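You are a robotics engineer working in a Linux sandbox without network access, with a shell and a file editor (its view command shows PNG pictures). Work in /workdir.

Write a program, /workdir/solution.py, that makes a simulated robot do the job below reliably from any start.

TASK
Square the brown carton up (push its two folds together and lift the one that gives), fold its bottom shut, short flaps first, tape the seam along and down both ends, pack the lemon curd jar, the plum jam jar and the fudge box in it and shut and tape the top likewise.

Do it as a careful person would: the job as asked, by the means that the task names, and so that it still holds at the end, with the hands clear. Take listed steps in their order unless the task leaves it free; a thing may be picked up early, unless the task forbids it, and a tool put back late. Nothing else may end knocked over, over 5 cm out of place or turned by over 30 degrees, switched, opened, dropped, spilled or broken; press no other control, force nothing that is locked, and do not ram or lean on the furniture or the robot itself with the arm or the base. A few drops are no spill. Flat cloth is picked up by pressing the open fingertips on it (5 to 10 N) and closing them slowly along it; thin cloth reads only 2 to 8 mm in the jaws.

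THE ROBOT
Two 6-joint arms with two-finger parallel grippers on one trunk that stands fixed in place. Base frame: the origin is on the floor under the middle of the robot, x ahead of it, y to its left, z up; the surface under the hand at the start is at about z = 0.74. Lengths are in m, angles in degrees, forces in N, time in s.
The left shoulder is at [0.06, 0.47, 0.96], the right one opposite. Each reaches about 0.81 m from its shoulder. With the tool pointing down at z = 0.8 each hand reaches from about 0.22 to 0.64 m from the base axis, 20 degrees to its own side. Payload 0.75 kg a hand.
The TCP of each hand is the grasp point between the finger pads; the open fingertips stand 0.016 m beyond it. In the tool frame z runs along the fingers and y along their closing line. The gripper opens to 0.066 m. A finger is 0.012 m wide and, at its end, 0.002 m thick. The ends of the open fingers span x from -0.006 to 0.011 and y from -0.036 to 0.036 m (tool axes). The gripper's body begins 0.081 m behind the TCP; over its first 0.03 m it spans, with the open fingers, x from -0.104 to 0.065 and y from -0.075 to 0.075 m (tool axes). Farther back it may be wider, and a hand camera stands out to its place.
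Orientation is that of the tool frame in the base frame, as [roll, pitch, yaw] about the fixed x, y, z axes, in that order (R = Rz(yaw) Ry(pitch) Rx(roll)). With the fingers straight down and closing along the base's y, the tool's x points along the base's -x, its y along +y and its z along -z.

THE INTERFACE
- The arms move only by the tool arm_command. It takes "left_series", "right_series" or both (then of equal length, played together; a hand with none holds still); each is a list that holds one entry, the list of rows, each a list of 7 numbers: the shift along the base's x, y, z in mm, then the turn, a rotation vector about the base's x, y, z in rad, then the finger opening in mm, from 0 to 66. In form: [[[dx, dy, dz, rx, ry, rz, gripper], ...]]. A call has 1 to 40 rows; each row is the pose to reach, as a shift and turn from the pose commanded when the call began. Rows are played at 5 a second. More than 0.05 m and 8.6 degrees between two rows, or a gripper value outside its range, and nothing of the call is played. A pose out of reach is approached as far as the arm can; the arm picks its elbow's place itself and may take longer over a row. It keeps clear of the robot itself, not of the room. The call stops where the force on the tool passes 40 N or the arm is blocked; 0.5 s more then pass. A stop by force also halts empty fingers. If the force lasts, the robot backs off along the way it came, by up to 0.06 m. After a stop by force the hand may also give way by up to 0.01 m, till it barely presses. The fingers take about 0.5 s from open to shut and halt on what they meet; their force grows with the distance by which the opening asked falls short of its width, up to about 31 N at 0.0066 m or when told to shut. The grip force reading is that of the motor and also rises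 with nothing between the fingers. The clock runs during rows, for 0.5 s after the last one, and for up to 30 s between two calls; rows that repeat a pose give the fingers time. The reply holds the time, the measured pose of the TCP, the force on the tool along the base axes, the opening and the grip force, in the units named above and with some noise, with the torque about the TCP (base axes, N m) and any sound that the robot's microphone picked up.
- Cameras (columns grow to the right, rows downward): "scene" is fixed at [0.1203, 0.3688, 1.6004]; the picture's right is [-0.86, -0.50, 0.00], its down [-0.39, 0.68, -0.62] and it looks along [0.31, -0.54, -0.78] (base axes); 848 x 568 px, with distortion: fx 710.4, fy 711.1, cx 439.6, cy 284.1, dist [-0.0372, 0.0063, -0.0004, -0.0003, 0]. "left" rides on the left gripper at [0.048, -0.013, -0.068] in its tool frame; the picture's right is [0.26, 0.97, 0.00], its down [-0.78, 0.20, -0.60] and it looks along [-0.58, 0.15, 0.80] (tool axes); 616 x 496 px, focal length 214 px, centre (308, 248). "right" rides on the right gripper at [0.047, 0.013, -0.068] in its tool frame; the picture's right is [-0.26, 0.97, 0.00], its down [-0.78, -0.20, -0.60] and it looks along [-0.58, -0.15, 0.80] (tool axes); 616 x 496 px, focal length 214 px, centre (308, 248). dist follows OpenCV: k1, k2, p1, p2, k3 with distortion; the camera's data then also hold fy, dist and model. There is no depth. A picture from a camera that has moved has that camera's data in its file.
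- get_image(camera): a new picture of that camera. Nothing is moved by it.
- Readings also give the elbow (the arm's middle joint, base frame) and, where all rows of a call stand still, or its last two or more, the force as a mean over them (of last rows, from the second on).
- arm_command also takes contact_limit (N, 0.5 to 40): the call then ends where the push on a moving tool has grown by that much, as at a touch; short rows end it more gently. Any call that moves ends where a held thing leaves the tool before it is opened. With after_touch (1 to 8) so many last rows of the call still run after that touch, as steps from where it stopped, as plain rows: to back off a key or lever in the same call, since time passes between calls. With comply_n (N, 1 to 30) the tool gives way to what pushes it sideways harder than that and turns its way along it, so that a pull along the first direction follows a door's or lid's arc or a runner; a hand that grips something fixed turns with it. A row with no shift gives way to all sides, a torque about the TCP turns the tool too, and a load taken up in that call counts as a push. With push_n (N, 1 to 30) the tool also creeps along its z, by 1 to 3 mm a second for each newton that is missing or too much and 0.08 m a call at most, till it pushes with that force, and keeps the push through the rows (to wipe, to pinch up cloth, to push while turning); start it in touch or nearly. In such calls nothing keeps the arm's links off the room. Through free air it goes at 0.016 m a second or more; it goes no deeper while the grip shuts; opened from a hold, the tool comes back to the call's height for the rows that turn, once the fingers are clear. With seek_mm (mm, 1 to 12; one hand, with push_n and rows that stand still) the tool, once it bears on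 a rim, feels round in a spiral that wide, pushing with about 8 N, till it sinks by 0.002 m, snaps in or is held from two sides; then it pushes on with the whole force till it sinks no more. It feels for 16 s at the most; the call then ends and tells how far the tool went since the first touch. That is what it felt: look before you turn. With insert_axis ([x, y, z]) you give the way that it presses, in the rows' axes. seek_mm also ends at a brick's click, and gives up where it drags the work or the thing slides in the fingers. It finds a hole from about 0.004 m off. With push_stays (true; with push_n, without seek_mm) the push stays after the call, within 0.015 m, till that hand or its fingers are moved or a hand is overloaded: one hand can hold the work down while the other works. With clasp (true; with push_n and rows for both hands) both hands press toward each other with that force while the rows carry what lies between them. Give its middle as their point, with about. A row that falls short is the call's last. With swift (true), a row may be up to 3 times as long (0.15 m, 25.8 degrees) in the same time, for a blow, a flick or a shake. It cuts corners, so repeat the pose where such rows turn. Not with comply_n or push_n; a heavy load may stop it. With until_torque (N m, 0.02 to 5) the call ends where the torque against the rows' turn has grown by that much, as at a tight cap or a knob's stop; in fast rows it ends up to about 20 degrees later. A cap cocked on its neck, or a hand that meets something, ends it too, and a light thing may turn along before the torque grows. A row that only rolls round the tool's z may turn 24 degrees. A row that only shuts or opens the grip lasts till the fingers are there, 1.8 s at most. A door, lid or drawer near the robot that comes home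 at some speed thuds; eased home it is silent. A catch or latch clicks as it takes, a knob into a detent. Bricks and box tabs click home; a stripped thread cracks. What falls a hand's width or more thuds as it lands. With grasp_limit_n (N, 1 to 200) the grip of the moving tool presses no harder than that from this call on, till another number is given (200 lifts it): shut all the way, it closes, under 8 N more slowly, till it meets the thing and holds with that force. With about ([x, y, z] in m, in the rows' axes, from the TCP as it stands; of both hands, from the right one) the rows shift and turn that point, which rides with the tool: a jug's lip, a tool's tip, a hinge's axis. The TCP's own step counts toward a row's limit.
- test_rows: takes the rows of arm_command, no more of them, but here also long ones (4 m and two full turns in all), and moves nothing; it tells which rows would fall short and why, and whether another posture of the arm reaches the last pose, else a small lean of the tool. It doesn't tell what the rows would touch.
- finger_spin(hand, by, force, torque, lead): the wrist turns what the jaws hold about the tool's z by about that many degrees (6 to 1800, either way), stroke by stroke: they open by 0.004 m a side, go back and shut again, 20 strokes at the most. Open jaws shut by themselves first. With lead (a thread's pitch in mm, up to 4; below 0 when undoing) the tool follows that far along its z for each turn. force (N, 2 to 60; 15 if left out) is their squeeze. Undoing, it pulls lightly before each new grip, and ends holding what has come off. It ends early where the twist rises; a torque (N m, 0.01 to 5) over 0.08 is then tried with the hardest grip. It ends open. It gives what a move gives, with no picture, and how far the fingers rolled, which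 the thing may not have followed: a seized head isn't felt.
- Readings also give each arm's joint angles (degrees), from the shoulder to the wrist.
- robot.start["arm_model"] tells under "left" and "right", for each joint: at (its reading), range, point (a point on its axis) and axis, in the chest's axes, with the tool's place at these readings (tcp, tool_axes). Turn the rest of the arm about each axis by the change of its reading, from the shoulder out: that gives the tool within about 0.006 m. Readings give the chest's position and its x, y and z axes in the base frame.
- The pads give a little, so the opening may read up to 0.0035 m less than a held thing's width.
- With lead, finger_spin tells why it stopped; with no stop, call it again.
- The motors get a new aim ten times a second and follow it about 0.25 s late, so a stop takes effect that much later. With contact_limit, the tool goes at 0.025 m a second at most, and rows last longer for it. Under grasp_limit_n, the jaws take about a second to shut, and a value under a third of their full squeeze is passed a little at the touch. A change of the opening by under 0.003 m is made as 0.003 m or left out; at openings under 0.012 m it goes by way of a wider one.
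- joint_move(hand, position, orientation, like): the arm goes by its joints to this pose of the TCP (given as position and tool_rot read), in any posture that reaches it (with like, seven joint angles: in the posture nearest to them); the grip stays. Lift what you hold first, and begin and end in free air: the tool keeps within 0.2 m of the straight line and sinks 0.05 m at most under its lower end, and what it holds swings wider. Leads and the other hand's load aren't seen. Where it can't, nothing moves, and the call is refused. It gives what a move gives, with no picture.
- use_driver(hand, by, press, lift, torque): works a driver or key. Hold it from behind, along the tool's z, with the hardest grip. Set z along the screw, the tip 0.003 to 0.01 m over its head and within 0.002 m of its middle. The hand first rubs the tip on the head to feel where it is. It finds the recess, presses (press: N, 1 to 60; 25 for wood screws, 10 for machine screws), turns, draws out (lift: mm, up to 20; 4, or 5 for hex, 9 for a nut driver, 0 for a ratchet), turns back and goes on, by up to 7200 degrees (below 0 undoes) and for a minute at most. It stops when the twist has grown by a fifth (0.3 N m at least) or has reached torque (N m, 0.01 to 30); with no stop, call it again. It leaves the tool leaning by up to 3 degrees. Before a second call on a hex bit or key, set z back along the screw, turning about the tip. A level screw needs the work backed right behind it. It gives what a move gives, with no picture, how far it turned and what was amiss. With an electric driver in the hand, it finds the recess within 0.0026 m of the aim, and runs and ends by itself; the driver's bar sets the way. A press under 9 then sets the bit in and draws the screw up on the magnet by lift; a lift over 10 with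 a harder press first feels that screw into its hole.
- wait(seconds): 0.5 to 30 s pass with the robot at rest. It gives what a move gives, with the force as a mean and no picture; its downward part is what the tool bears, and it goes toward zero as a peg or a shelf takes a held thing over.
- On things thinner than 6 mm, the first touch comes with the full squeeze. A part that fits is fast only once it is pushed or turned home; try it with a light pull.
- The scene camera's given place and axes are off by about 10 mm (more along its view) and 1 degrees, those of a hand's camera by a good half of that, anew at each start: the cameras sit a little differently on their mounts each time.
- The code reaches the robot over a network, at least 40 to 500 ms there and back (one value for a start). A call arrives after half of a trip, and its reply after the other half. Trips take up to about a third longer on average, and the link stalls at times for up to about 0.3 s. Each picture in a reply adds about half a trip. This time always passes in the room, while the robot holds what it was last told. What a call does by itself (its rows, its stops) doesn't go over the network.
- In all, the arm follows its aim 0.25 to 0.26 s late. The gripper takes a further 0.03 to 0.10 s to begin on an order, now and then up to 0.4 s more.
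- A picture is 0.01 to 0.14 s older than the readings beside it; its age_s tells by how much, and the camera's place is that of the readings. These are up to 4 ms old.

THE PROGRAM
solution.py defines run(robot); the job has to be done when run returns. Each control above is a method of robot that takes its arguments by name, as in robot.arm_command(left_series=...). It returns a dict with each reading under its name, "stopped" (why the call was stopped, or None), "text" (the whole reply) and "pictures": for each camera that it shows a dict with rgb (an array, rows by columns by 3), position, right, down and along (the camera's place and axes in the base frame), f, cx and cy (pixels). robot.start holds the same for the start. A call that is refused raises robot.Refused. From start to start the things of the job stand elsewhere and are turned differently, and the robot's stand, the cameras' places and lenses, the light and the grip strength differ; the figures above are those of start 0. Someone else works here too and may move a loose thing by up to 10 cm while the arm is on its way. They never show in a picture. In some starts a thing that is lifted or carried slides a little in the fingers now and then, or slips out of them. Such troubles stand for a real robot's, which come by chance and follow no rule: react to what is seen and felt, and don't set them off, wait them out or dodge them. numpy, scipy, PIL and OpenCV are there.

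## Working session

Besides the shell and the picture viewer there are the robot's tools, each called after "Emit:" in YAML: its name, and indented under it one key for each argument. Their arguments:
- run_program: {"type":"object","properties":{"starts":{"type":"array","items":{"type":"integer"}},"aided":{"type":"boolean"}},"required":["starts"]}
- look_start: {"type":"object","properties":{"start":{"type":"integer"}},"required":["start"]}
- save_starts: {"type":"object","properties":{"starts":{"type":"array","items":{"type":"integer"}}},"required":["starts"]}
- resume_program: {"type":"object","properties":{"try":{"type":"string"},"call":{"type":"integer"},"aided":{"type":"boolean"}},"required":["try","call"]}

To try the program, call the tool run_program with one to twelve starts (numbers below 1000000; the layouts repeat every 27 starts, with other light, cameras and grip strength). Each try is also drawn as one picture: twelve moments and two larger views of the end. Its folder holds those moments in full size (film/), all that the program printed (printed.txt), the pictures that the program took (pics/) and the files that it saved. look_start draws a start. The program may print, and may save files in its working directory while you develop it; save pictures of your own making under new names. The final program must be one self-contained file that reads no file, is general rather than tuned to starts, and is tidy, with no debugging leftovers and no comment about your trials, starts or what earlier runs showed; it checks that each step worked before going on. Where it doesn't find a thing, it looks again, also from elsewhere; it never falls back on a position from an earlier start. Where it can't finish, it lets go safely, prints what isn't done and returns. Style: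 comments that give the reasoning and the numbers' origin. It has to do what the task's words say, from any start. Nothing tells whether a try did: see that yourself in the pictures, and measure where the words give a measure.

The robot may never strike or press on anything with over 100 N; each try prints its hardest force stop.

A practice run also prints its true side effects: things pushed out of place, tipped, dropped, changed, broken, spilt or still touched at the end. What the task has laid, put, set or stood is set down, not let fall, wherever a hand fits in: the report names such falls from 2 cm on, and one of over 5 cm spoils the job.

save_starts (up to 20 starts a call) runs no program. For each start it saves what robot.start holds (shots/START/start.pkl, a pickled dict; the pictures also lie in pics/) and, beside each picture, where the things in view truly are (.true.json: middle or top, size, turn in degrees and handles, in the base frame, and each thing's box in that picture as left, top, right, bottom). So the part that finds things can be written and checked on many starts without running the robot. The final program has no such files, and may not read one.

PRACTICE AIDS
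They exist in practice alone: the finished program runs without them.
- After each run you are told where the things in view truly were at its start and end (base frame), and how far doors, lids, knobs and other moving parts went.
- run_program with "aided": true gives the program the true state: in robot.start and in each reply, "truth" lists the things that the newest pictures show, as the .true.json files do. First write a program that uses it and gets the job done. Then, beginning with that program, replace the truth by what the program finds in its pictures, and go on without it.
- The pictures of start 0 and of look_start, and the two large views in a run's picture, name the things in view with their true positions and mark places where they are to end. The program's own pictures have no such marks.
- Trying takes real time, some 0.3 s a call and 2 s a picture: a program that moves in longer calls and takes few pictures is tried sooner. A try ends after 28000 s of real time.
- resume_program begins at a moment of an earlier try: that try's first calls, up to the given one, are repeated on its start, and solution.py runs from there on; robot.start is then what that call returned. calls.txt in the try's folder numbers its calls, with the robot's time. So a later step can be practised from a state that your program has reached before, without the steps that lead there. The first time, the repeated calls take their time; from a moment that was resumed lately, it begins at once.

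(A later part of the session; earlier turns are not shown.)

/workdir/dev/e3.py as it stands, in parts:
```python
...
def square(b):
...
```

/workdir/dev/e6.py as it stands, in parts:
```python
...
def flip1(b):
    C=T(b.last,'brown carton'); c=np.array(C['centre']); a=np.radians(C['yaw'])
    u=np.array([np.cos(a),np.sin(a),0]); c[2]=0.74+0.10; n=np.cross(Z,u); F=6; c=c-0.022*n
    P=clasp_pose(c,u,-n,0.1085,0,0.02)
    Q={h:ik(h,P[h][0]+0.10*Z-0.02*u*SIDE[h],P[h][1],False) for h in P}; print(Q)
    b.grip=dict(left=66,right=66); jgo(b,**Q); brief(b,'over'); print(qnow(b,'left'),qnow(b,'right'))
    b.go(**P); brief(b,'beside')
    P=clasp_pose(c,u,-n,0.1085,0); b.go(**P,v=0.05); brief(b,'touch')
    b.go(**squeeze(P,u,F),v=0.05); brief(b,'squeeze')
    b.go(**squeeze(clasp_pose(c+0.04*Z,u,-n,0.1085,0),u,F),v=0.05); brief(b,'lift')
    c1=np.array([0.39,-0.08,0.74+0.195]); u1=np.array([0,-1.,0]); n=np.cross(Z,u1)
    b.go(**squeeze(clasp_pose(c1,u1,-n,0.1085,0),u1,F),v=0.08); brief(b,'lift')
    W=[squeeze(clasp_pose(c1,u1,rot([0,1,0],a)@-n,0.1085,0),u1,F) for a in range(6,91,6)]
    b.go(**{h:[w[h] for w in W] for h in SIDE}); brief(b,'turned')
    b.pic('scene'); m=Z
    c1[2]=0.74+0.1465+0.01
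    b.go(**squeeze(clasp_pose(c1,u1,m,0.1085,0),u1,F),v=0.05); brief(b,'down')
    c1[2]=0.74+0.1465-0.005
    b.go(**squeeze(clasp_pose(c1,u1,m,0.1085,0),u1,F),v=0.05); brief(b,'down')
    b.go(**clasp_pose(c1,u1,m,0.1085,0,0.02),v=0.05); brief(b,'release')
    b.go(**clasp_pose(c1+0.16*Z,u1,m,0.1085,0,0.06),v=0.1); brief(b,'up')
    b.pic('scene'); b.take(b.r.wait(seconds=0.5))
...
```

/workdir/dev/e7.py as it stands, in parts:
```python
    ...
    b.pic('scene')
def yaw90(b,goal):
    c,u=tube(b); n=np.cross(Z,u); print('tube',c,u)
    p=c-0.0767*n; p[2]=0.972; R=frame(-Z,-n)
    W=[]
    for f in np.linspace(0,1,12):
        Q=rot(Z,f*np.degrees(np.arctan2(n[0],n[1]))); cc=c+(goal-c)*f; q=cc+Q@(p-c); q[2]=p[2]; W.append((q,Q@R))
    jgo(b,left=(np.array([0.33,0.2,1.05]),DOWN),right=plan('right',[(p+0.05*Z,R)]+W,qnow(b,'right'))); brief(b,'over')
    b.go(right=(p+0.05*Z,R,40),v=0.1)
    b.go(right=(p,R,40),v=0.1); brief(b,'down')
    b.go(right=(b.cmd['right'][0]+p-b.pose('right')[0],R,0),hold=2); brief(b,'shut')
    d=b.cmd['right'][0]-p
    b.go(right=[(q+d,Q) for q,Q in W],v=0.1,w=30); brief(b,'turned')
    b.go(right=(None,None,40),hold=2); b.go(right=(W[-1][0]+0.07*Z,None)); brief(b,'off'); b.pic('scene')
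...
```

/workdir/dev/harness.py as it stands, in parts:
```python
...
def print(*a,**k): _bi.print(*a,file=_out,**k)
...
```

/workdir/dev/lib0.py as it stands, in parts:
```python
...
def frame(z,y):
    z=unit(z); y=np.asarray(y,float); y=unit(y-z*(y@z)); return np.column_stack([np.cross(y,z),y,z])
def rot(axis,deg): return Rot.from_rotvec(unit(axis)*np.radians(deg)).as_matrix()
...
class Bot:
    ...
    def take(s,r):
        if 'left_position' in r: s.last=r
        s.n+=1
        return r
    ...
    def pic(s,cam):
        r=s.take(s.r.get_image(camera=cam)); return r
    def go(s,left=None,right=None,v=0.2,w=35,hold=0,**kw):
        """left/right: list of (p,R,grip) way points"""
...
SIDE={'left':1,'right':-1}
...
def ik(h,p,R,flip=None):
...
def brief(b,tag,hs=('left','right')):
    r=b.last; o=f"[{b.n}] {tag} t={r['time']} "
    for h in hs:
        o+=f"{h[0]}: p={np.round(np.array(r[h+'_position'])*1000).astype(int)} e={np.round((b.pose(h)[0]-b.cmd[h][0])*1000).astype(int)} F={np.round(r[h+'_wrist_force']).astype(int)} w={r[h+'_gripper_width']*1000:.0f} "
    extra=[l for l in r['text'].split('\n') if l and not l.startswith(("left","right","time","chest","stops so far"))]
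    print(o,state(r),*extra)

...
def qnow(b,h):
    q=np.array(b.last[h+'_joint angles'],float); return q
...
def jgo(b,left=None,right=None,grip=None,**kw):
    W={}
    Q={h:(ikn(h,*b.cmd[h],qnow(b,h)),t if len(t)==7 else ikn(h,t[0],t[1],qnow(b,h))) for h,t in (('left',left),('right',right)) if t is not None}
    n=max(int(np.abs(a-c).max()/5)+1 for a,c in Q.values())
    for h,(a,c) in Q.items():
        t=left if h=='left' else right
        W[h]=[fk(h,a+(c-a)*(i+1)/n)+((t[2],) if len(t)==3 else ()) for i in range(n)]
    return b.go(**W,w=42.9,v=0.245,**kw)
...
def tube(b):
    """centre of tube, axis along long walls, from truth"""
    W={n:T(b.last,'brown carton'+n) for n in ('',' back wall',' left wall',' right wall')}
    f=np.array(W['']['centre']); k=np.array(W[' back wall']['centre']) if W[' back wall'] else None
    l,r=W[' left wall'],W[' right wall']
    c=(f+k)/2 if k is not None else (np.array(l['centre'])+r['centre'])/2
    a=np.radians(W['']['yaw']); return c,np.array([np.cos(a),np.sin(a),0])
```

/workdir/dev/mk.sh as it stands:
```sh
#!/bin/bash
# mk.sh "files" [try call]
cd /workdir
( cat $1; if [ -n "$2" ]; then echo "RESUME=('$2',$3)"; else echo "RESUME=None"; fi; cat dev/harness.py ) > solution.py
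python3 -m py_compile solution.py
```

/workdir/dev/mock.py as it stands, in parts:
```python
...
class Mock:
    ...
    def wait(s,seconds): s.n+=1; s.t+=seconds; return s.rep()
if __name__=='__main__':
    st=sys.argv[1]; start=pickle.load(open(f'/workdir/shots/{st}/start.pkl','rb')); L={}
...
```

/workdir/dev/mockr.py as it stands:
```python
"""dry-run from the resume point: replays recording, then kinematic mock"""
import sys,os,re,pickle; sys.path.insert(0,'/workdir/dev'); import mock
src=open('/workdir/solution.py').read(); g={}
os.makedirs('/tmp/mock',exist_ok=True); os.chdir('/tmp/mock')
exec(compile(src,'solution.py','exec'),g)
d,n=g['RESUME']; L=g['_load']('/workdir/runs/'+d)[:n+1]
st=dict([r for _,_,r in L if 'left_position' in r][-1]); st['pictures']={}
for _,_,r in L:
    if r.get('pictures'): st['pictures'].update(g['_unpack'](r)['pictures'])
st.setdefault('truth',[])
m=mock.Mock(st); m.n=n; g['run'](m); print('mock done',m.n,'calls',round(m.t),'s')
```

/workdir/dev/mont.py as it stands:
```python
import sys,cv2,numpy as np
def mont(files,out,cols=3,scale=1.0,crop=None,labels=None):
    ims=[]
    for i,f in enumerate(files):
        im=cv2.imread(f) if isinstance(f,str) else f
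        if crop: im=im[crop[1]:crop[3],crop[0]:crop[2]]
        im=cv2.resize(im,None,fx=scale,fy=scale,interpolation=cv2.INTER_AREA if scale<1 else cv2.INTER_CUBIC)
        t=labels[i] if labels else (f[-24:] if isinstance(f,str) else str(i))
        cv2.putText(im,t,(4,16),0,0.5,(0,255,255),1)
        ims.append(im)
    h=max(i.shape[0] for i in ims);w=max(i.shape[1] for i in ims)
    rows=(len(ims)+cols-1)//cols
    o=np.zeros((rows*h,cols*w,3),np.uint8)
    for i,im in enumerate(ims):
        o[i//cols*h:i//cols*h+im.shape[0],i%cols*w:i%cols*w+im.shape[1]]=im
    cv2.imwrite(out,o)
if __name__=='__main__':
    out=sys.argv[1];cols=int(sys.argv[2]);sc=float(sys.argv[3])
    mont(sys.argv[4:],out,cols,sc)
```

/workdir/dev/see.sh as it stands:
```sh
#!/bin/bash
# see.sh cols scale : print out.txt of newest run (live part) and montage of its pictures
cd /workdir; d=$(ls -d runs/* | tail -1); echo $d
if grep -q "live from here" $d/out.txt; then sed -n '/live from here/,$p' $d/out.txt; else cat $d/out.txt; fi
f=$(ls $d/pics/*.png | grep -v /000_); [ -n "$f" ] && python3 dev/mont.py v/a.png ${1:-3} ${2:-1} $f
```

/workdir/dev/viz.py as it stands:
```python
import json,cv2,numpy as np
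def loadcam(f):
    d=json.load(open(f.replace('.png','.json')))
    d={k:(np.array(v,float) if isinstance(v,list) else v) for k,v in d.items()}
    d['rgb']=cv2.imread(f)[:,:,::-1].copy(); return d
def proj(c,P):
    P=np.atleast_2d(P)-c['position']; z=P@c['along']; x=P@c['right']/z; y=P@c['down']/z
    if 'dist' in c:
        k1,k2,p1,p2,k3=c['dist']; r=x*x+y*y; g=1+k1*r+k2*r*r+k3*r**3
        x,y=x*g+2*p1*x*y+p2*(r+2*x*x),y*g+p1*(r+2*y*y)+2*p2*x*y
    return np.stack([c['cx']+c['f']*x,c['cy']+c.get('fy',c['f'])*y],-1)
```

View /workdir/v/a.png

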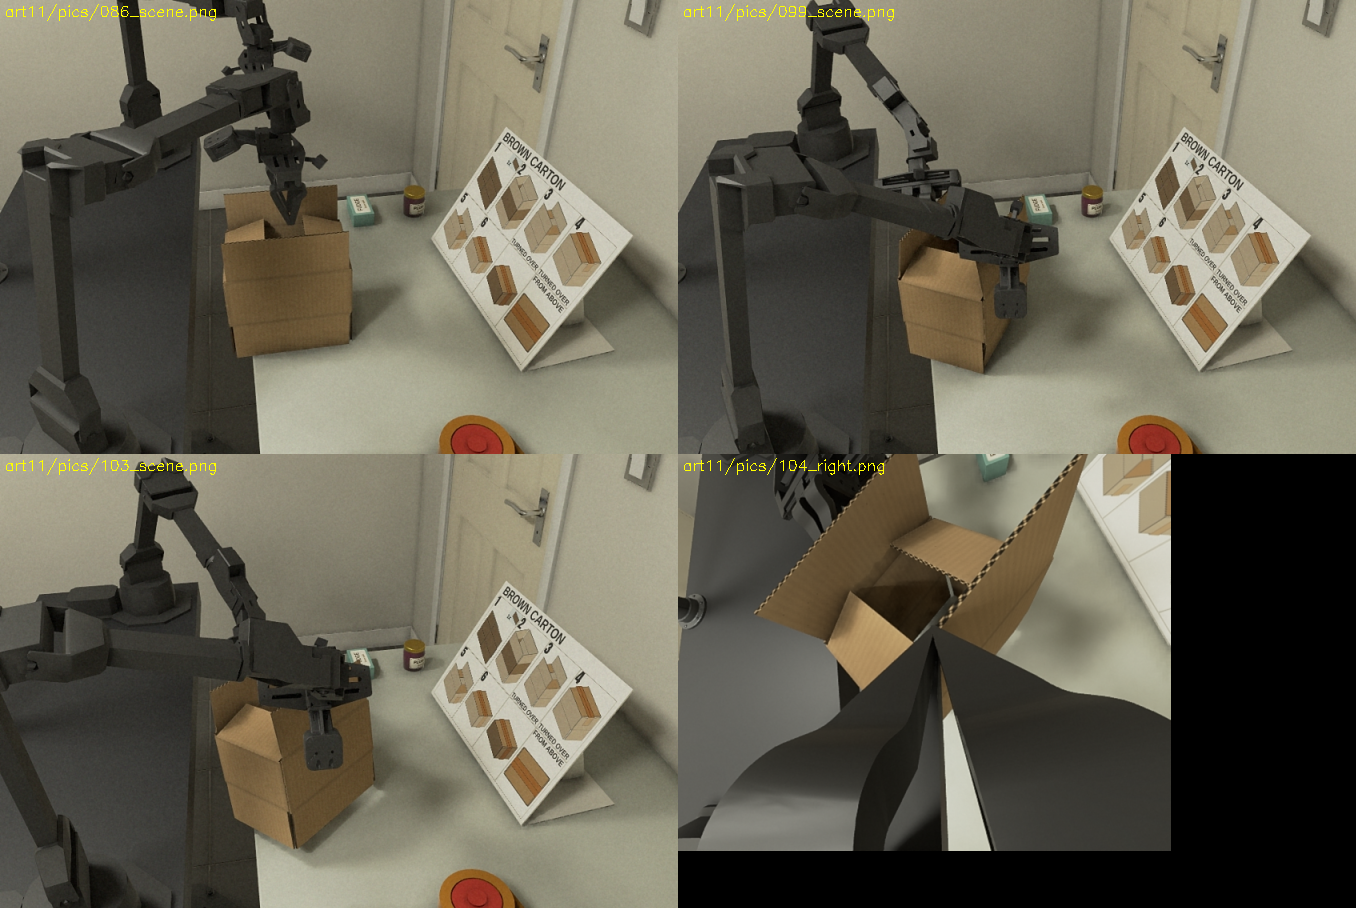

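```bash
cd /workdir; cat > dev/e9.py <<'EOF'
def run(robot):
    b=Bot(robot); square(b); flip1(b)
    c,u=tube(b); print('tube',c,u); n=np.cross(Z,u)
    def pt(s,hh):
        o={}
        for h in SIDE:
            d=u*SIDE[h]; H=c-0.105*d; H[2]=0.909
            R=frame(-Z+0.32*d,-u)
            o[h]=(H+s*d+hh*Z-R@[0.0025,0,0.016]-0.008*n,R,0)
        return o
    def way(L): return {h:[pt(*x)[h] for x in L] for h in SIDE}
    P=pt(-0.05,0.10); b.grip=dict(left=0,right=0)
    jgo(b,**{h:ik(h,P[h][0],P[h][1],False) for h in P}); brief(b,'over')
    b.go(**way(((-0.025,0.045),(0,0.045),(0.022,0.035),(0.036,0.012),(0.036,-0.012))),v=0.08); brief(b,'fold')
    def rel():
        b.go(**pt(0.025,0.07),v=0.15); brief(b,'off',())
    rel()
    for hh,t in ((-0.012,10),(-0.03,0.5),(-0.047,0.5),(-0.047,0.5),(-0.047,5),(-0.047,20),(-0.07,2),(-0.085,2)):
        b.go(**way(((0.036,0.0),(0.032,hh))),v=0.15); brief(b,f'fold {hh}')
        b.take(b.r.wait(seconds=t)); brief(b,f'held {t}',()); rel()
    b.take(b.r.wait(seconds=10)); brief(b,f'rest',())
EOF
dev/mk.sh "dev/lib0.py dev/e3.py dev/e6.py dev/e9.py" 021_start11 44; python3 dev/mockr.py 2>&1 | tail -20
```

```text
mock done 72 calls 82 s
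```

Emit:
resume_program:
  try: "021_start11"
  call: 44
  aided: true

```text
start 11: the program ran to its end; ended at 152 s after 28 calls; force stops 0; side effects: none; picture: runs/024_start11/film.png
truly, at the start (base frame, m): brown carton middle [0.494, -0.057, 0.742], turned -88.0 degrees; lemon curd jar middle [0.336, 0.157, 0.772], turned 67.0 degrees; brown carton inside top [0.452, -0.058, 0.818], turned -88.0 degrees; plum jam jar middle [0.69, 0.217, 0.772], turned 40.0 degrees; fudge box middle [0.558, 0.223, 0.757], turned 90.0 degrees; brown carton left bottom flap middle [0.411, -0.029, 0.748], turned to 0.0 degrees (shut 90.0, open 0.0); brown carton front bottom flap middle [0.408, -0.06, 0.742], turned to 0.0 degrees (shut 90.0, open 0.0); brown carton back bottom flap middle [0.413, -0.209, 0.751], turned to 0.0 degrees (shut 90.0, open 0.0); brown carton left wall middle [0.493, -0.027, 0.748], turned to 2.0 degrees (shut 90.0, open 0.0); brown carton right bottom flap middle [0.418, -0.239, 0.744], turned to -0.0 degrees (shut 90.0, open 0.0); brown carton back wall middle [0.499, -0.207, 0.751], turned to 178.0 degrees (shut 90.0, open 0.0); brown carton left top flap middle [0.576, -0.024, 0.748], turned to 0.0 degrees (shut 90.0, open 0.0); brown carton right wall middle [0.5, -0.237, 0.744], turned to 2.0 degrees (shut 90.0, open 0.0); brown carton front top flap middle [0.581, -0.054, 0.742], turned to 0.0 degrees (shut 90.0, open 0.0); brown carton back top flap middle [0.586, -0.204, 0.751], turned to 0.0 degrees (shut 90.0, open 0.0)
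truly, at the end (base frame, m): brown carton middle [0.248, -0.066, 0.859], turned -90.0 degrees; lemon curd jar middle [0.336, 0.157, 0.772], turned 67.0 degrees; brown carton inside top [0.323, -0.066, 0.904], turned -90.0 degrees; plum jam jar middle [0.69, 0.217, 0.772], turned 40.0 degrees; fudge box middle [0.558, 0.223, 0.757], turned 90.0 degrees; brown carton left bottom flap middle [0.322, 0.001, 0.911], turned to 82.7 degrees (shut 90.0, open 0.0); brown carton right bottom flap middle [0.324, -0.137, 0.909], turned to 84.8 degrees (shut 90.0, open 0.0); brown carton back bottom flap middle [0.4, -0.07, 0.95], turned to -1.4 degrees (shut 90.0, open 0.0); brown carton left wall middle [0.325, 0.039, 0.862], turned to 88.3 degrees (shut 90.0, open 0.0); brown carton right wall middle [0.324, -0.175, 0.862], turned to 88.3 degrees (shut 90.0, open 0.0); brown carton front bottom flap middle [0.245, -0.066, 0.946], turned to 0.1 degrees (shut 90.0, open 0.0); brown carton back wall middle [0.401, -0.07, 0.864], turned to 91.7 degrees (shut 90.0, open 0.0); brown carton left top flap middle [0.327, 0.039, 0.779], turned to -0.0 degrees (shut 90.0, open 0.0); brown carton right top flap middle [0.327, -0.175, 0.779], turned to 0.8 degrees (shut 90.0, open 0.0); brown carton back top flap middle [0.405, -0.07, 0.778], turned to -1.1 degrees (shut 90.0, open 0.0); brown carton front top flap middle [0.251, -0.066, 0.773], turned to 1.1 degrees (shut 90.0, open 0.0)
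truly, parts that move: brown carton left bottom flap turns from 90 (shut) to 0 (open) degrees: 0 at the start, 0 to 137.3 on the way, 82.7 at the end; brown carton front bottom flap turns from 90 (shut) to 0 (open) degrees: 0 at the start, 0 to 0.1 on the way, 0.1 at the end; brown carton back bottom flap turns from 90 (shut) to 0 (open) degrees: 0 at the start, -3.6 to 0 on the way, -1.4 at the end; brown carton left wall turns from 90 (shut) to 0 (open) degrees: 2 at the start, 2 to 92.9 on the way, 88.3 at the end; brown carton right bottom flap turns from 90 (shut) to 0 (open) degrees: -0 at the start, -0 to 140.5 on the way, 84.8 at the end; brown carton back wall turns from 90 (shut) to 0 (open) degrees: 178 at the start, 87.1 to 178 on the way, 91.7 at the end; brown carton left top flap turns from 90 (shut) to 0 (open) degrees: 0 at the start, -0.1 to 0.7 on the way, -0 at the end; brown carton right wall turns from 90 (shut) to 0 (open) degrees: 2 at the start, 2 to 92.9 on the way, 88.3 at the end
```

```bash
cd /workdir; dev/see.sh 2 0.8 | cut -c1-220
```

```text
runs/024_start11
======== live from here
tube [ 0.36   -0.0745  0.864 ] [-0.0349 -0.9994  0.    ]
[45] over t=67.4 l: p=[ 360   86 1026] e=[0 1 1] F=[-5  5 -2] w=0 r: p=[ 349 -233 1023] e=[ 0  1 -1] F=[ 1  0 -3] w=0  C[0.283, -0.075, 0.864] yaw-92.0 tilt90 rw=93 lw=93 
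[46] fold t=70.4 l: p=[364   0 926] e=[ 7  1 13] F=[ 3 -2  8] w=0 r: p=[ 356 -148  927] e=[ 4  0 14] F=[0 0 8] w=0  C[0.287, -0.071, 0.864] yaw-92.0 tilt90 lbf=87 rbf=94 rw=90 lw=90 ftf=1 
[47] off t=71.6  C[0.282, -0.073, 0.864] yaw-92.0 tilt90 lbf=43 rbf=46 lw=90 rw=90 ftf=2 btf=-1 
[48] fold -0.012 t=73.0 l: p=[358   0 926] e=[ 1 -4 14] F=[ 1 -4  7] w=0 r: p=[ 354 -146  929] e=[ 2  6 17] F=[3 4 8] w=0  C[0.281, -0.073, 0.864] yaw-92.0 tilt90 rbf=90 lbf=86 rw=90 lw=90 ftf=2 btf=-2 
[49] held 10 t=83.6  C[0.28, -0.073, 0.864] yaw-92.0 tilt90 rbf=94 lbf=91 lw=90 rw=90 ftf=2 btf=-2 
[50] off t=84.8  C[0.279, -0.073, 0.864] yaw-92.0 tilt90 lbf=53 rbf=55 lw=89 rw=89 ftf=2 
[51] fold -0.03 t=86.3 l: p=[359   1 907] e=[ 1 -2 13] F=[ 1 -2  8] w=0 r: p=[ 355 -150  910] e=[ 3  3 16] F=[1 0 9] w=0  C[0.279, -0.073, 0.864] yaw-92.0 tilt90 rbf=119 lbf=117 lw=89 rw=89 ftf=2 
[52] held 0.5 t=87.4  C[0.279, -0.073, 0.864] yaw-92.0 tilt90 rbf=119 lbf=119 lw=89 rw=89 ftf=2 
[53] off t=88.8  C[0.277, -0.071, 0.864] yaw-92.0 tilt90 lbf=63 rbf=64 lw=89 rw=89 ftf=2 
[54] fold -0.047 t=90.4 l: p=[358   2 889] e=[ 1 -1 12] F=[ 0 -2  6] w=0 r: p=[ 354 -149  892] e=[ 3  3 15] F=[2 2 6] w=0  C[0.278, -0.071, 0.864] yaw-91.0 tilt90 rbf=138 lbf=136 rw=89 lw=89 ftf=1 
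[55] held 0.5 t=91.4  C[0.278, -0.071, 0.864] yaw-91.0 tilt90 rbf=138 lbf=137 rw=89 lw=89 ftf=1 
[56] off t=92.8  C[0.273, -0.065, 0.864] yaw-91.0 tilt90 lbf=74 rbf=75 lw=89 rw=89 ftf=1 
[57] fold -0.047 t=94.4 l: p=[358   2 888] e=[ 1 -1 10] F=[ 1 -2  5] w=0 r: p=[ 354 -147  893] e=[ 2  5 16] F=[2 4 8] w=0  C[0.273, -0.065, 0.864] yaw-91.0 tilt90 rbf=140 lbf=133 rw=88 lw=88 ftf=1 
[58] held 0.5 t=95.5  C[0.273, -0.065, 0.864] yaw-91.0 tilt90 rbf=140 lbf=134 rw=88 lw=88 ftf=1 
[59] off t=96.8  C[0.268, -0.066, 0.86] yaw-90.0 tilt88 lbf=76 rbf=79 lw=89 rw=89 ftf=1 
[60] fold -0.047 t=98.4 l: p=[359   3 886] e=[ 2 -1  9] F=[ 1 -2  5] w=0 r: p=[ 354 -148  892] e=[ 3  5 15] F=[2 2 6] w=0  C[0.268, -0.066, 0.86] yaw-90.0 tilt88 rbf=140 lbf=133 rw=88 lw=88 ftf=1 
[61] held 5 t=104.0  C[0.267, -0.066, 0.86] yaw-90.0 tilt88 rbf=140 lbf=135 rw=88 lw=88 ftf=1 
[62] off t=105.4  C[0.263, -0.066, 0.86] yaw-89.0 tilt88 lbf=80 rbf=84 lw=88 rw=88 ftf=1 
[63] fold -0.047 t=107.0 l: p=[360   3 887] e=[ 2  0 10] F=[ 1 -2  4] w=0 r: p=[ 355 -148  892] e=[ 4  5 15] F=[2 2 6] w=0  C[0.263, -0.066, 0.86] yaw-89.0 tilt88 rbf=140 lbf=133 rw=88 lw=88 ftf=1 
[64] held 20 t=127.5  C[0.262, -0.068, 0.86] yaw-89.0 tilt88 rbf=140 lbf=137 rw=88 lw=88 rtf=2 ftf=1 
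[65] off t=128.9  C[0.259, -0.068, 0.86] yaw-89.0 tilt88 lbf=82 rbf=85 lw=88 rw=88 ftf=1 
[66] fold -0.07 t=130.7 l: p=[360  -4 878] e=[ 3 -7 24] F=[ 0 -3 17] w=0 r: p=[ 357 -141  881] e=[ 5 11 27] F=[ 2  3 19] w=0  C[0.259, -0.072, 0.86] yaw-89.0 tilt88 rbf=139 lbf=137 rw=88 lw=88 rtf=2 ftf=1 
[67] held 2 t=133.3  C[0.259, -0.072, 0.86] yaw-89.0 tilt88 rbf=139 lbf=137 rw=88 lw=88 rtf=2 ftf=1 
[68] off t=134.8  C[0.253, -0.066, 0.859] yaw-88.0 tilt88 lbf=82 rbf=85 bbf=-1 lw=88 rw=88 btf=-1 ftf=1 
[69] fold -0.085 t=136.6 l: p=[362  -6 877] e=[  5 -10  37] F=[-2  2 24] w=0 r: p=[ 364 -139  879] e=[13 13 40] F=[-1  0 31] w=0  C[0.257, -0.072, 0.86] yaw-88.0 tilt88 rbf=139 lbf=136 rw=88 lw=88 rtf=2 bbf=-4 btf=1 ftf=
[70] held 2 t=139.2  C[0.257, -0.072, 0.86] yaw-88.0 tilt88 rbf=139 lbf=137 rw=88 lw=88 rtf=2 bbf=-4 btf=1 ftf=1 
[71] off t=141.0  C[0.248, -0.066, 0.859] yaw-90.0 tilt88 lbf=83 rbf=85 bbf=-1 lw=88 rw=88 btf=-1 ftf=1 
[72] rest t=151.6  C[0.248, -0.066, 0.859] yaw-90.0 tilt88 lbf=83 rbf=85 bbf=-1 lw=88 rw=88 btf=-1 ftf=1 ls: cannot access 'runs/024_start11/pics/*.png': No such file or directory
```

```bash
cd /workdir; cat > dev/top.py <<'EOF'
import sys,json,cv2,numpy as np; sys.path.insert(0,'/workdir/dev')
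from viz import *
def top(c,z=0.74,x0=0.1,x1=0.9,y0=-0.75,y1=0.45,res=0.004):
    xs=np.arange(x1,x0,-res); ys=np.arange(y1,y0,-res)
    X,Y=np.meshgrid(xs,ys,indexing='ij'); P=np.stack([X,Y,np.full_like(X,z)],-1).reshape(-1,3)
    uv=proj(c,P).reshape(*X.shape,2).astype(np.float32); uv[((P-c['position'])@c['along']).reshape(X.shape)<0.02]=-1
    return cv2.remap(c['rgb'][:,:,::-1],uv[...,0],uv[...,1],cv2.INTER_LINEAR)
if __name__=='__main__':
    T=[]
    for s in range(27):
        im=top(loadcam(f'shots/{s}/pics/000_scene.png')).copy()
        for x in (0.2,0.3): r=int((0.9-x)/0.004); im[r,::4]=(0,255,255)
        im[::4,int(0.45/0.004)]=(0,255,255)
        cv2.putText(im,str(s),(3,15),0,0.5,(0,255,0),1); T.append(im)
    T+=[T[0]*0]*3
    cv2.imwrite('v/a.png',np.vstack([np.hstack(T[i:i+5]) for i in range(0,30,5)]))
EOF
python3 dev/top.py
```

```text
(no output)
```

View /workdir/v/a.png

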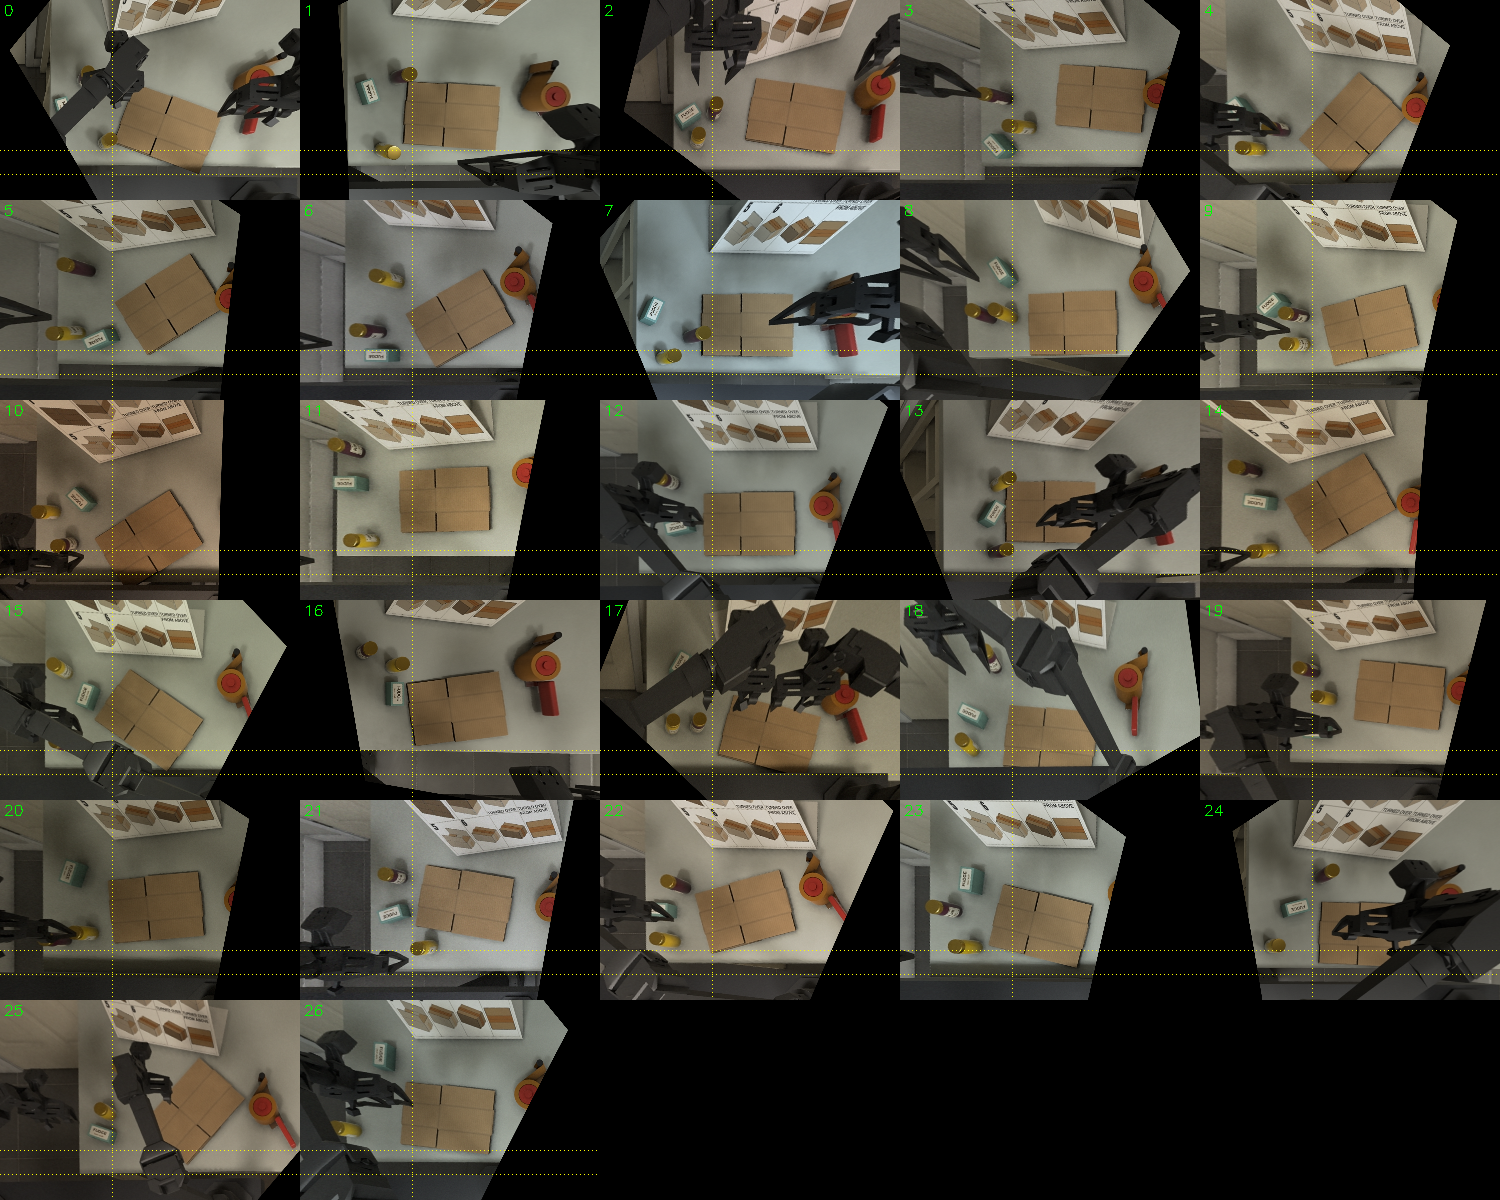

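```bash
cd /workdir; sed -i 's/c1=np.array(\[0.39,-0.08,0.74+0.195\])/c1=np.array([0.42,-0.08,0.74+0.195])/' dev/e6.py
python3 - <<'EOF'
s=open('/workdir/dev/e7.py').read()
i=s.index('def yaw90')
s='''def way(f,L): 
    W=[f(*x) for x in L]; return {h:[w[h] for w in W] for h in W[0]}
def shorts(b,hold=12):
    c,u=tube(b); print('tube',c,u); n=np.cross(Z,u)
    def pt(s,hh):
        o={}
        for h in SIDE:
            d=u*SIDE[h]; H=c-0.105*d; H[2]=0.909
            R=frame(-Z+0.32*d,-u)@rot(Z,-35*SIDE[h])
            o[h]=(H+s*d+hh*Z-R@[0.0025,0,0.016],R,0)
        return o
    P=pt(-0.05,0.10); b.grip=dict(left=0,right=0); print({h:P[h][1][:,0] for h in P})
    jgo(b,**{h:ik(h,P[h][0],P[h][1],False) for h in P}); brief(b,'over')
    b.go(**way(pt,((-0.025,0.045),(0,0.045),(0.022,0.035),(0.036,0.012),(0.036,-0.012),(0.03,-0.055))),v=0.08); brief(b,'fold')
    b.take(b.r.wait(seconds=hold)); brief(b,'held',())
    b.go(**way(pt,((0.03,0.03),(-0.06,0.10))),v=0.15); brief(b,'off')
    b.pic('scene')
'''+s[i:]
open('/workdir/dev/e7.py','w').write(s)
EOF
cat > dev/e8.py <<'EOF'
def longs(b,top=0.9125):
    c,u=tube(b); print('tube',c,u); u=u*np.sign(u[0]); n=np.cross(Z,u); c[2]=top
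    def pt(h,s,hh,el,x,g=50):
        d=-n*SIDE[h]; H=c-0.0767*d; e=np.radians(el)
        z=d*np.cos(e)-Z*np.sin(e); X=d*np.sin(e)+Z*np.cos(e); R=np.column_stack([X,np.cross(z,X),z])
        return (H+s*d+hh*Z+x*u-R@[-0.006,0,0.016],R,g)
    two=lambda s,hh: dict(left=pt('left',s,hh,40,0),right=pt('right',s,hh,40,0))
    P=two(-0.06,0.11); b.grip=dict(left=50,right=50)
    jgo(b,**{h:ik(h,P[h][0],P[h][1],False) for h in P}); brief(b,'over'); print(qnow(b,'left'),qnow(b,'right'))
    for s,hh in ((-0.025,0.055),(0,0.055),(0.015,0.05),(0.03,0.043),(0.045,0.03),(0.055,0.015),(0.057,0.0),(0.057,-0.012),(0.057,-0.02)):
        b.go(**two(s,hh),v=0.08); brief(b,f'fold {s} {hh}')
    b.pic('scene')
    b.go(left=[pt('left',0.057,0.012,35,0),pt('left',0.057,0.012,30,-0.06),pt('left',0.097,0.012,23,-0.06)],right=pt('right',0.057,-0.02,40,0.0),v=0.08); brief(b,'across')
    b.go(left=pt('left',0.097,-0.025,23,-0.06),v=0.08); brief(b,'press')
    b.go(right=[pt('right',0.05,0.05,40,0.0),pt('right',-0.06,0.11,40,0.0)]); brief(b,'off')
    b.pic('scene'); b.pic('right'); b.take(b.r.wait(seconds=0.5))
def run(robot):
    b=Bot(robot); square(b); flip1(b); shorts(b); yaw90(b,np.array([0.385,-0.11,0])); longs(b)
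EOF
dev/mk.sh "dev/lib0.py dev/e3.py dev/e6.py dev/e7.py dev/e8.py" 017_start11 30; python3 - <<'EOF'
import sys; sys.path.insert(0,'/workdir/dev')
from lib0 import *
u=np.array([0,-1.,0])
for h in SIDE: print(h,(frame(-Z+0.32*u*SIDE[h],-u)@rot(Z,-35*SIDE[h]))[:,0])
EOF
```

```text
left [-0.8192 -0.5463  0.1748]
right [-0.8192  0.5463  0.1748]
```

Emit:
resume_program:
  try: "017_start11"
  call: 30
  aided: true

```text
start 11: the program ran to its end; ended at 132 s after 45 calls; force stops 0; side effects: none; picture: runs/025_start11/film.png
truly, at the start (base frame, m): brown carton middle [0.494, -0.057, 0.742], turned -88.0 degrees; lemon curd jar middle [0.336, 0.157, 0.772], turned 67.0 degrees; brown carton inside top [0.452, -0.058, 0.818], turned -88.0 degrees; plum jam jar middle [0.69, 0.217, 0.772], turned 40.0 degrees; fudge box middle [0.558, 0.223, 0.757], turned 90.0 degrees; brown carton left bottom flap middle [0.411, -0.029, 0.748], turned to 0.0 degrees (shut 90.0, open 0.0); brown carton front bottom flap middle [0.408, -0.06, 0.742], turned to 0.0 degrees (shut 90.0, open 0.0); brown carton back bottom flap middle [0.413, -0.209, 0.751], turned to 0.0 degrees (shut 90.0, open 0.0); brown carton left wall middle [0.493, -0.027, 0.748], turned to 2.0 degrees (shut 90.0, open 0.0); brown carton right bottom flap middle [0.418, -0.239, 0.744], turned to -0.0 degrees (shut 90.0, open 0.0); brown carton back wall middle [0.499, -0.207, 0.751], turned to 178.0 degrees (shut 90.0, open 0.0); brown carton left top flap middle [0.576, -0.024, 0.748], turned to 0.0 degrees (shut 90.0, open 0.0); brown carton right wall middle [0.5, -0.237, 0.744], turned to 2.0 degrees (shut 90.0, open 0.0); brown carton front top flap middle [0.581,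 -0.054, 0.742], turned to 0.0 degrees (shut 90.0, open 0.0); brown carton back top flap middle [0.586, -0.204, 0.751], turned to 0.0 degrees (shut 90.0, open 0.0)
truly, at the end (base frame, m): brown carton middle [0.366, -0.226, 0.864], turned -5.0 degrees; lemon curd jar middle [0.336, 0.157, 0.772], turned 67.0 degrees; brown carton inside top [0.373, -0.15, 0.906], turned -5.0 degrees; plum jam jar middle [0.69, 0.217, 0.772], turned 40.0 degrees; fudge box middle [0.558, 0.223, 0.757], turned 90.0 degrees; brown carton front bottom flap middle [0.366, -0.223, 0.95], turned to 5.1 degrees (shut 90.0, open 0.0); brown carton back bottom flap middle [0.384, -0.078, 0.95], turned to 5.6 degrees (shut 90.0, open 0.0); brown carton back wall middle [0.384, -0.074, 0.864], turned to 91.8 degrees (shut 90.0, open 0.0); brown carton right bottom flap middle [0.444, -0.156, 0.915], turned to 80.3 degrees (shut 90.0, open 0.0); brown carton right wall middle [0.481, -0.16, 0.864], turned to 88.2 degrees (shut 90.0, open 0.0); brown carton back top flap middle [0.384, -0.075, 0.778], turned to 1.1 degrees (shut 90.0, open 0.0); brown carton left bottom flap middle [0.306, -0.145, 0.915], turned to 79.1 degrees (shut 90.0, open 0.0); brown carton right top flap middle [0.481, -0.16, 0.782], turned to 0.0 degrees (shut 90.0, open 0.0); brown carton left wall middle [0.269, -0.14, 0.864], turned to 88.2 degrees (shut 90.0, open 0.0); brown carton front top flap middle [0.366, -0.226, 0.778], turned to 1.4 degrees (shut 90.0, open 0.0); brown carton left top flap middle [0.269, -0.14, 0.782], turned to -0.0 degrees (shut 90.0, open 0.0)
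truly, parts that move: brown carton left bottom flap turns from 90 (shut) to 0 (open) degrees: 0 at the start, 0 to 132.5 on the way, 79.1 at the end; brown carton front bottom flap turns from 90 (shut) to 0 (open) degrees: 0 at the start, 0 to 18.1 on the way, 5.1 at the end; brown carton back bottom flap turns from 90 (shut) to 0 (open) degrees: 0 at the start, 0 to 18.2 on the way, 5.6 at the end; brown carton left wall turns from 90 (shut) to 0 (open) degrees: 2 at the start, 2 to 95.3 on the way, 88.2 at the end; brown carton right bottom flap turns from 90 (shut) to 0 (open) degrees: -0 at the start, -0 to 134.6 on the way, 80.3 at the end; brown carton back wall turns from 90 (shut) to 0 (open) degrees: 178 at the start, 84.7 to 178 on the way, 91.8 at the end; brown carton left top flap turns from 90 (shut) to 0 (open) degrees: 0 at the start, 0 to 0 on the way, -0 at the end; brown carton right wall turns from 90 (shut) to 0 (open) degrees: 2 at the start, 2 to 95.3 on the way, 88.2 at the end
```

```bash
cd /workdir; dev/see.sh 3 0.6 | cut -c1-250 | tail -32
```

```text
{'left': array([-0.8466, -0.5027,  0.1748]), 'right': array([-0.7894,  0.5884,  0.1748])}
[45] over t=66.8 l: p=[ 400   88 1025] e=[0 1 1] F=[-7  7 -3] w=0 r: p=[ 384 -236 1022] e=[ 1  0 -2] F=[ 1  0 -4] w=0  C[0.313, -0.075, 0.864] yaw-93.0 tilt90 rw=93 lw=93 
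[46] fold t=70.4 l: p=[399   0 892] e=[ 2 -7 23] F=[ 4 -4 14] w=0 r: p=[ 392 -145  893] e=[ 4 11 24] F=[ 3  6 15] w=0  C[0.316, -0.072, 0.864] yaw-92.0 tilt90 rbf=135 lbf=132 rw=91 lw=91 ftf=3 
[47] held t=83.0  C[0.315, -0.072, 0.864] yaw-92.0 tilt90 rbf=134 lbf=132 rw=91 lw=91 ftf=3 
[48] off t=84.9 l: p=[ 405   94 1017] e=[ 4 -3 -7] F=[ 8 -8  1] w=0 r: p=[ 388 -243 1025] e=[5 3 1] F=[5 4 1] w=0  C[0.309, -0.07, 0.864] yaw-92.0 tilt90 lbf=79 rbf=81 lw=90 rw=90 ftf=1 
tube [ 0.3855 -0.0735  0.864 ] [-0.0349 -0.9994  0.    ]
[50] over t=89.5 l: p=[ 334  196 1049] e=[ 4 -4 -1] F=[ 7 -6  1] w=0 r: p=[ 309  -70 1027] e=[0 0 5] F=[-6 -8 -5] w=0  C[0.309, -0.07, 0.864] yaw-92.0 tilt90 lbf=79 rbf=81 rw=90 lw=90 ftf=1 
[52] down t=91.6 l: p=[ 334  196 1049] e=[ 4 -4 -1] F=[ 6 -6  1] w=0 r: p=[310 -69 982] e=[ 1  2 10] F=[1 2 4] w=40  C[0.309, -0.07, 0.864] yaw-92.0 tilt90 lbf=79 rbf=81 lw=90 rw=90 ftf=1 
[53] shut t=92.8 l: p=[ 334  197 1049] e=[ 4 -3 -1] F=[ 4 -5  1] w=0 r: p=[309 -70 971] e=[1 2 9] F=[2 5 6] w=2  C[0.313, -0.07, 0.864] yaw-92.0 tilt90 lbf=79 rbf=81 rw=89 lw=89 
[54] turned t=98.0 l: p=[ 333  197 1049] e=[ 3 -3 -1] F=[ 5 -4  0] w=0 r: p=[ 385 -189  971] e=[1 0 9] F=[-5 -5  0] w=2  C[0.386, -0.194, 0.864] yaw-1.0 tilt90 fbf=3 lbf=79 rbf=81 lw=88 rw=88 
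[56] off t=100.5 l: p=[ 333  197 1049] e=[ 3 -3 -1] F=[ 4 -4  1] w=0 r: p=[ 386 -186 1042] e=[1 1 0] F=[-3 -3 -4] w=40  C[0.386, -0.194, 0.864] yaw-1.0 tilt90 fbf=1 lbf=79 rbf=81 lw=88 rw=88 
tube [ 0.39  -0.117  0.864] [ 0.9998 -0.0175  0.    ]
[59] over t=111.0 l: p=[ 391   30 1036] e=[-1  2 -1] F=[-6  4 -1] w=50 r: p=[ 390 -260 1041] e=[3 2 4] F=[8 2 2] w=50  C[0.386, -0.194, 0.864] yaw-1.0 tilt90 fbf=1 lbf=79 rbf=81 lw=88 rw=88 
[ 41.2  18.2   0.   82.5  44.6  53.9 110.3] [ 10.5  -2.1   0.  109.2  50.9  70.8  83.9]
[60] fold -0.025 0.055 t=112.5 l: p=[391  -4 982] e=[-1  3  0] F=[-5  5  0] w=50 r: p=[ 390 -227  994] e=[ 2  0 12] F=[ 1 -1  3] w=50  C[0.386, -0.194, 0.864] yaw-1.0 tilt90 fbf=1 lbf=79 rbf=81 lw=88 rw=88 
[61] fold 0 0.055 t=113.5 l: p=[396 -26 982] e=[4 6 0] F=[-5  8 -1] w=50 r: p=[ 391 -208  988] e=[ 2 -6  5] F=[-5 -5  0] w=50  C[0.388, -0.192, 0.864] yaw-1.0 tilt90 fbf=5 bbf=6 lbf=79 rbf=81 lw=88 rw=88 
[62] fold 0.015 0.05 t=114.3 l: p=[404 -35 977] e=[13 12  0] F=[-5 12  1] w=50 r: p=[ 395 -198  982] e=[  6 -11   5] F=[-5 -8  2] w=50  C[0.392, -0.191, 0.864] yaw-1.0 tilt90 fbf=14 bbf=15 rbf=81 lbf=80 rw=90 lw=90 
[63] fold 0.03 0.043 t=115.3 l: p=[423 -36 973] e=[32 26  2] F=[-6 20  3] w=50 r: p=[ 404 -197  975] e=[ 15 -25   4] F=[ -6 -19   5] w=50  C[0.392, -0.191, 0.864] yaw-1.0 tilt90 fbf=17 bbf=17 rbf=81 lbf=80 rw=90 lw=90 btf=1 
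[64] fold 0.045 0.03 t=116.2 l: p=[450 -30 962] e=[60 47  4] F=[-4 28  7] w=50 r: p=[ 416 -198  961] e=[ 27 -41   4] F=[ -6 -28   8] w=50  C[0.389, -0.187, 0.864] yaw-3.0 tilt90 fbf=18 bbf=18 rbf=81 lbf=80 rw=90 lw=90 ftf=-2 btf=3 
STOP: stopped in row 2 (left hand): the arm was blocked (hand on something outside); the commanded pose is now the measured one
[65] fold 0.055 0.015 t=117.4 l: p=[476 -18 948] e=[0 0 0] F=[ 4 -1 -1] w=50 r: p=[ 428 -204  948] e=[0 0 0] F=[ 5 -2 -1] w=50  C[0.384, -0.182, 0.864] yaw-5.0 tilt90 fbf=10 bbf=11 rbf=81 rw=90 lbf=80 ftf=-2 btf=3 lw=90  stopped in row 2 (left hand):
STOP: stopped in row 8 (left hand): the arm was blocked (hand on something outside); the commanded pose is now the measured one
[66] fold 0.057 0.0 t=119.5 l: p=[488 -13 946] e=[0 0 0] F=[-1  2 -1] w=50 r: p=[ 432 -204  938] e=[0 0 0] F=[ 2  0 -1] w=50  C[0.381, -0.177, 0.864] yaw-6.0 tilt90 fbf=7 bbf=8 rbf=81 rw=90 lbf=79 ftf=-1 btf=1 lw=90  stopped in row 8 (left hand): the
STOP: stopped in row 8 (left hand): the arm was blocked (hand on something outside); the commanded pose is now the measured one
[67] fold 0.057 -0.012 t=121.6 l: p=[493  -9 933] e=[0 0 0] F=[ 0  1 -1] w=50 r: p=[ 434 -203  927] e=[0 0 0] F=[ 3  0 -3] w=50  C[0.381, -0.175, 0.864] yaw-7.0 tilt90 fbf=6 bbf=7 rbf=81 rw=90 lbf=79 ftf=-2 btf=2 lw=90  stopped in row 8 (left hand): 
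STOP: stopped in row 8 (left hand): the arm was blocked (hand on something outside); the commanded pose is now the measured one
[68] fold 0.057 -0.02 t=123.8 l: p=[496  -6 928] e=[0 0 0] F=[-3  3  0] w=50 r: p=[ 433 -201  921] e=[0 0 0] F=[ 1 -2  2] w=51  C[0.381, -0.171, 0.864] yaw-8.0 tilt90 fbf=6 rbf=81 bbf=6 rw=90 ftf=-2 lbf=79 btf=2 lw=90  stopped in row 8 (left hand): t
STOP: stopped in row 9 (left hand): the arm was blocked (hand on something outside); the commanded pose is now the measured one
[70] across t=126.1 l: p=[496  -6 936] e=[0 0 0] F=[-4  4  1] w=50 r: p=[ 434 -201  921] e=[0 0 0] F=[ 1 -1  1] w=50  C[0.381, -0.17, 0.864] yaw-8.0 tilt90 fbf=6 bbf=6 rbf=81 rw=90 ftf=-3 lbf=79 btf=2 lw=90  stopped in row 9 (left hand): the arm was 
STOP: stopped in row 9 (left hand): the arm was blocked (hand on something outside); the commanded pose is now the measured one
[71] press t=128.4 l: p=[470 -21 909] e=[0 0 0] F=[-3  2 -1] w=50 r: p=[ 449 -228  918] e=[0 0 0] F=[-1  0  0] w=50  C[0.387, -0.195, 0.864] yaw-7.0 tilt90 fbf=5 bbf=6 rbf=81 rw=88 lbf=79 lw=88  stopped in row 9 (left hand): the arm was blocked (hand
[72] off t=130.4 l: p=[470 -21 909] e=[0 1 0] F=[-3  2  0] w=50 r: p=[ 388 -258 1034] e=[ 1  4 -4] F=[ 2  0 -3] w=50  C[0.366, -0.226, 0.864] yaw-5.0 tilt90 fbf=5 bbf=6 rbf=80 rw=88 btf=1 lbf=79 lw=88 ftf=1 
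```

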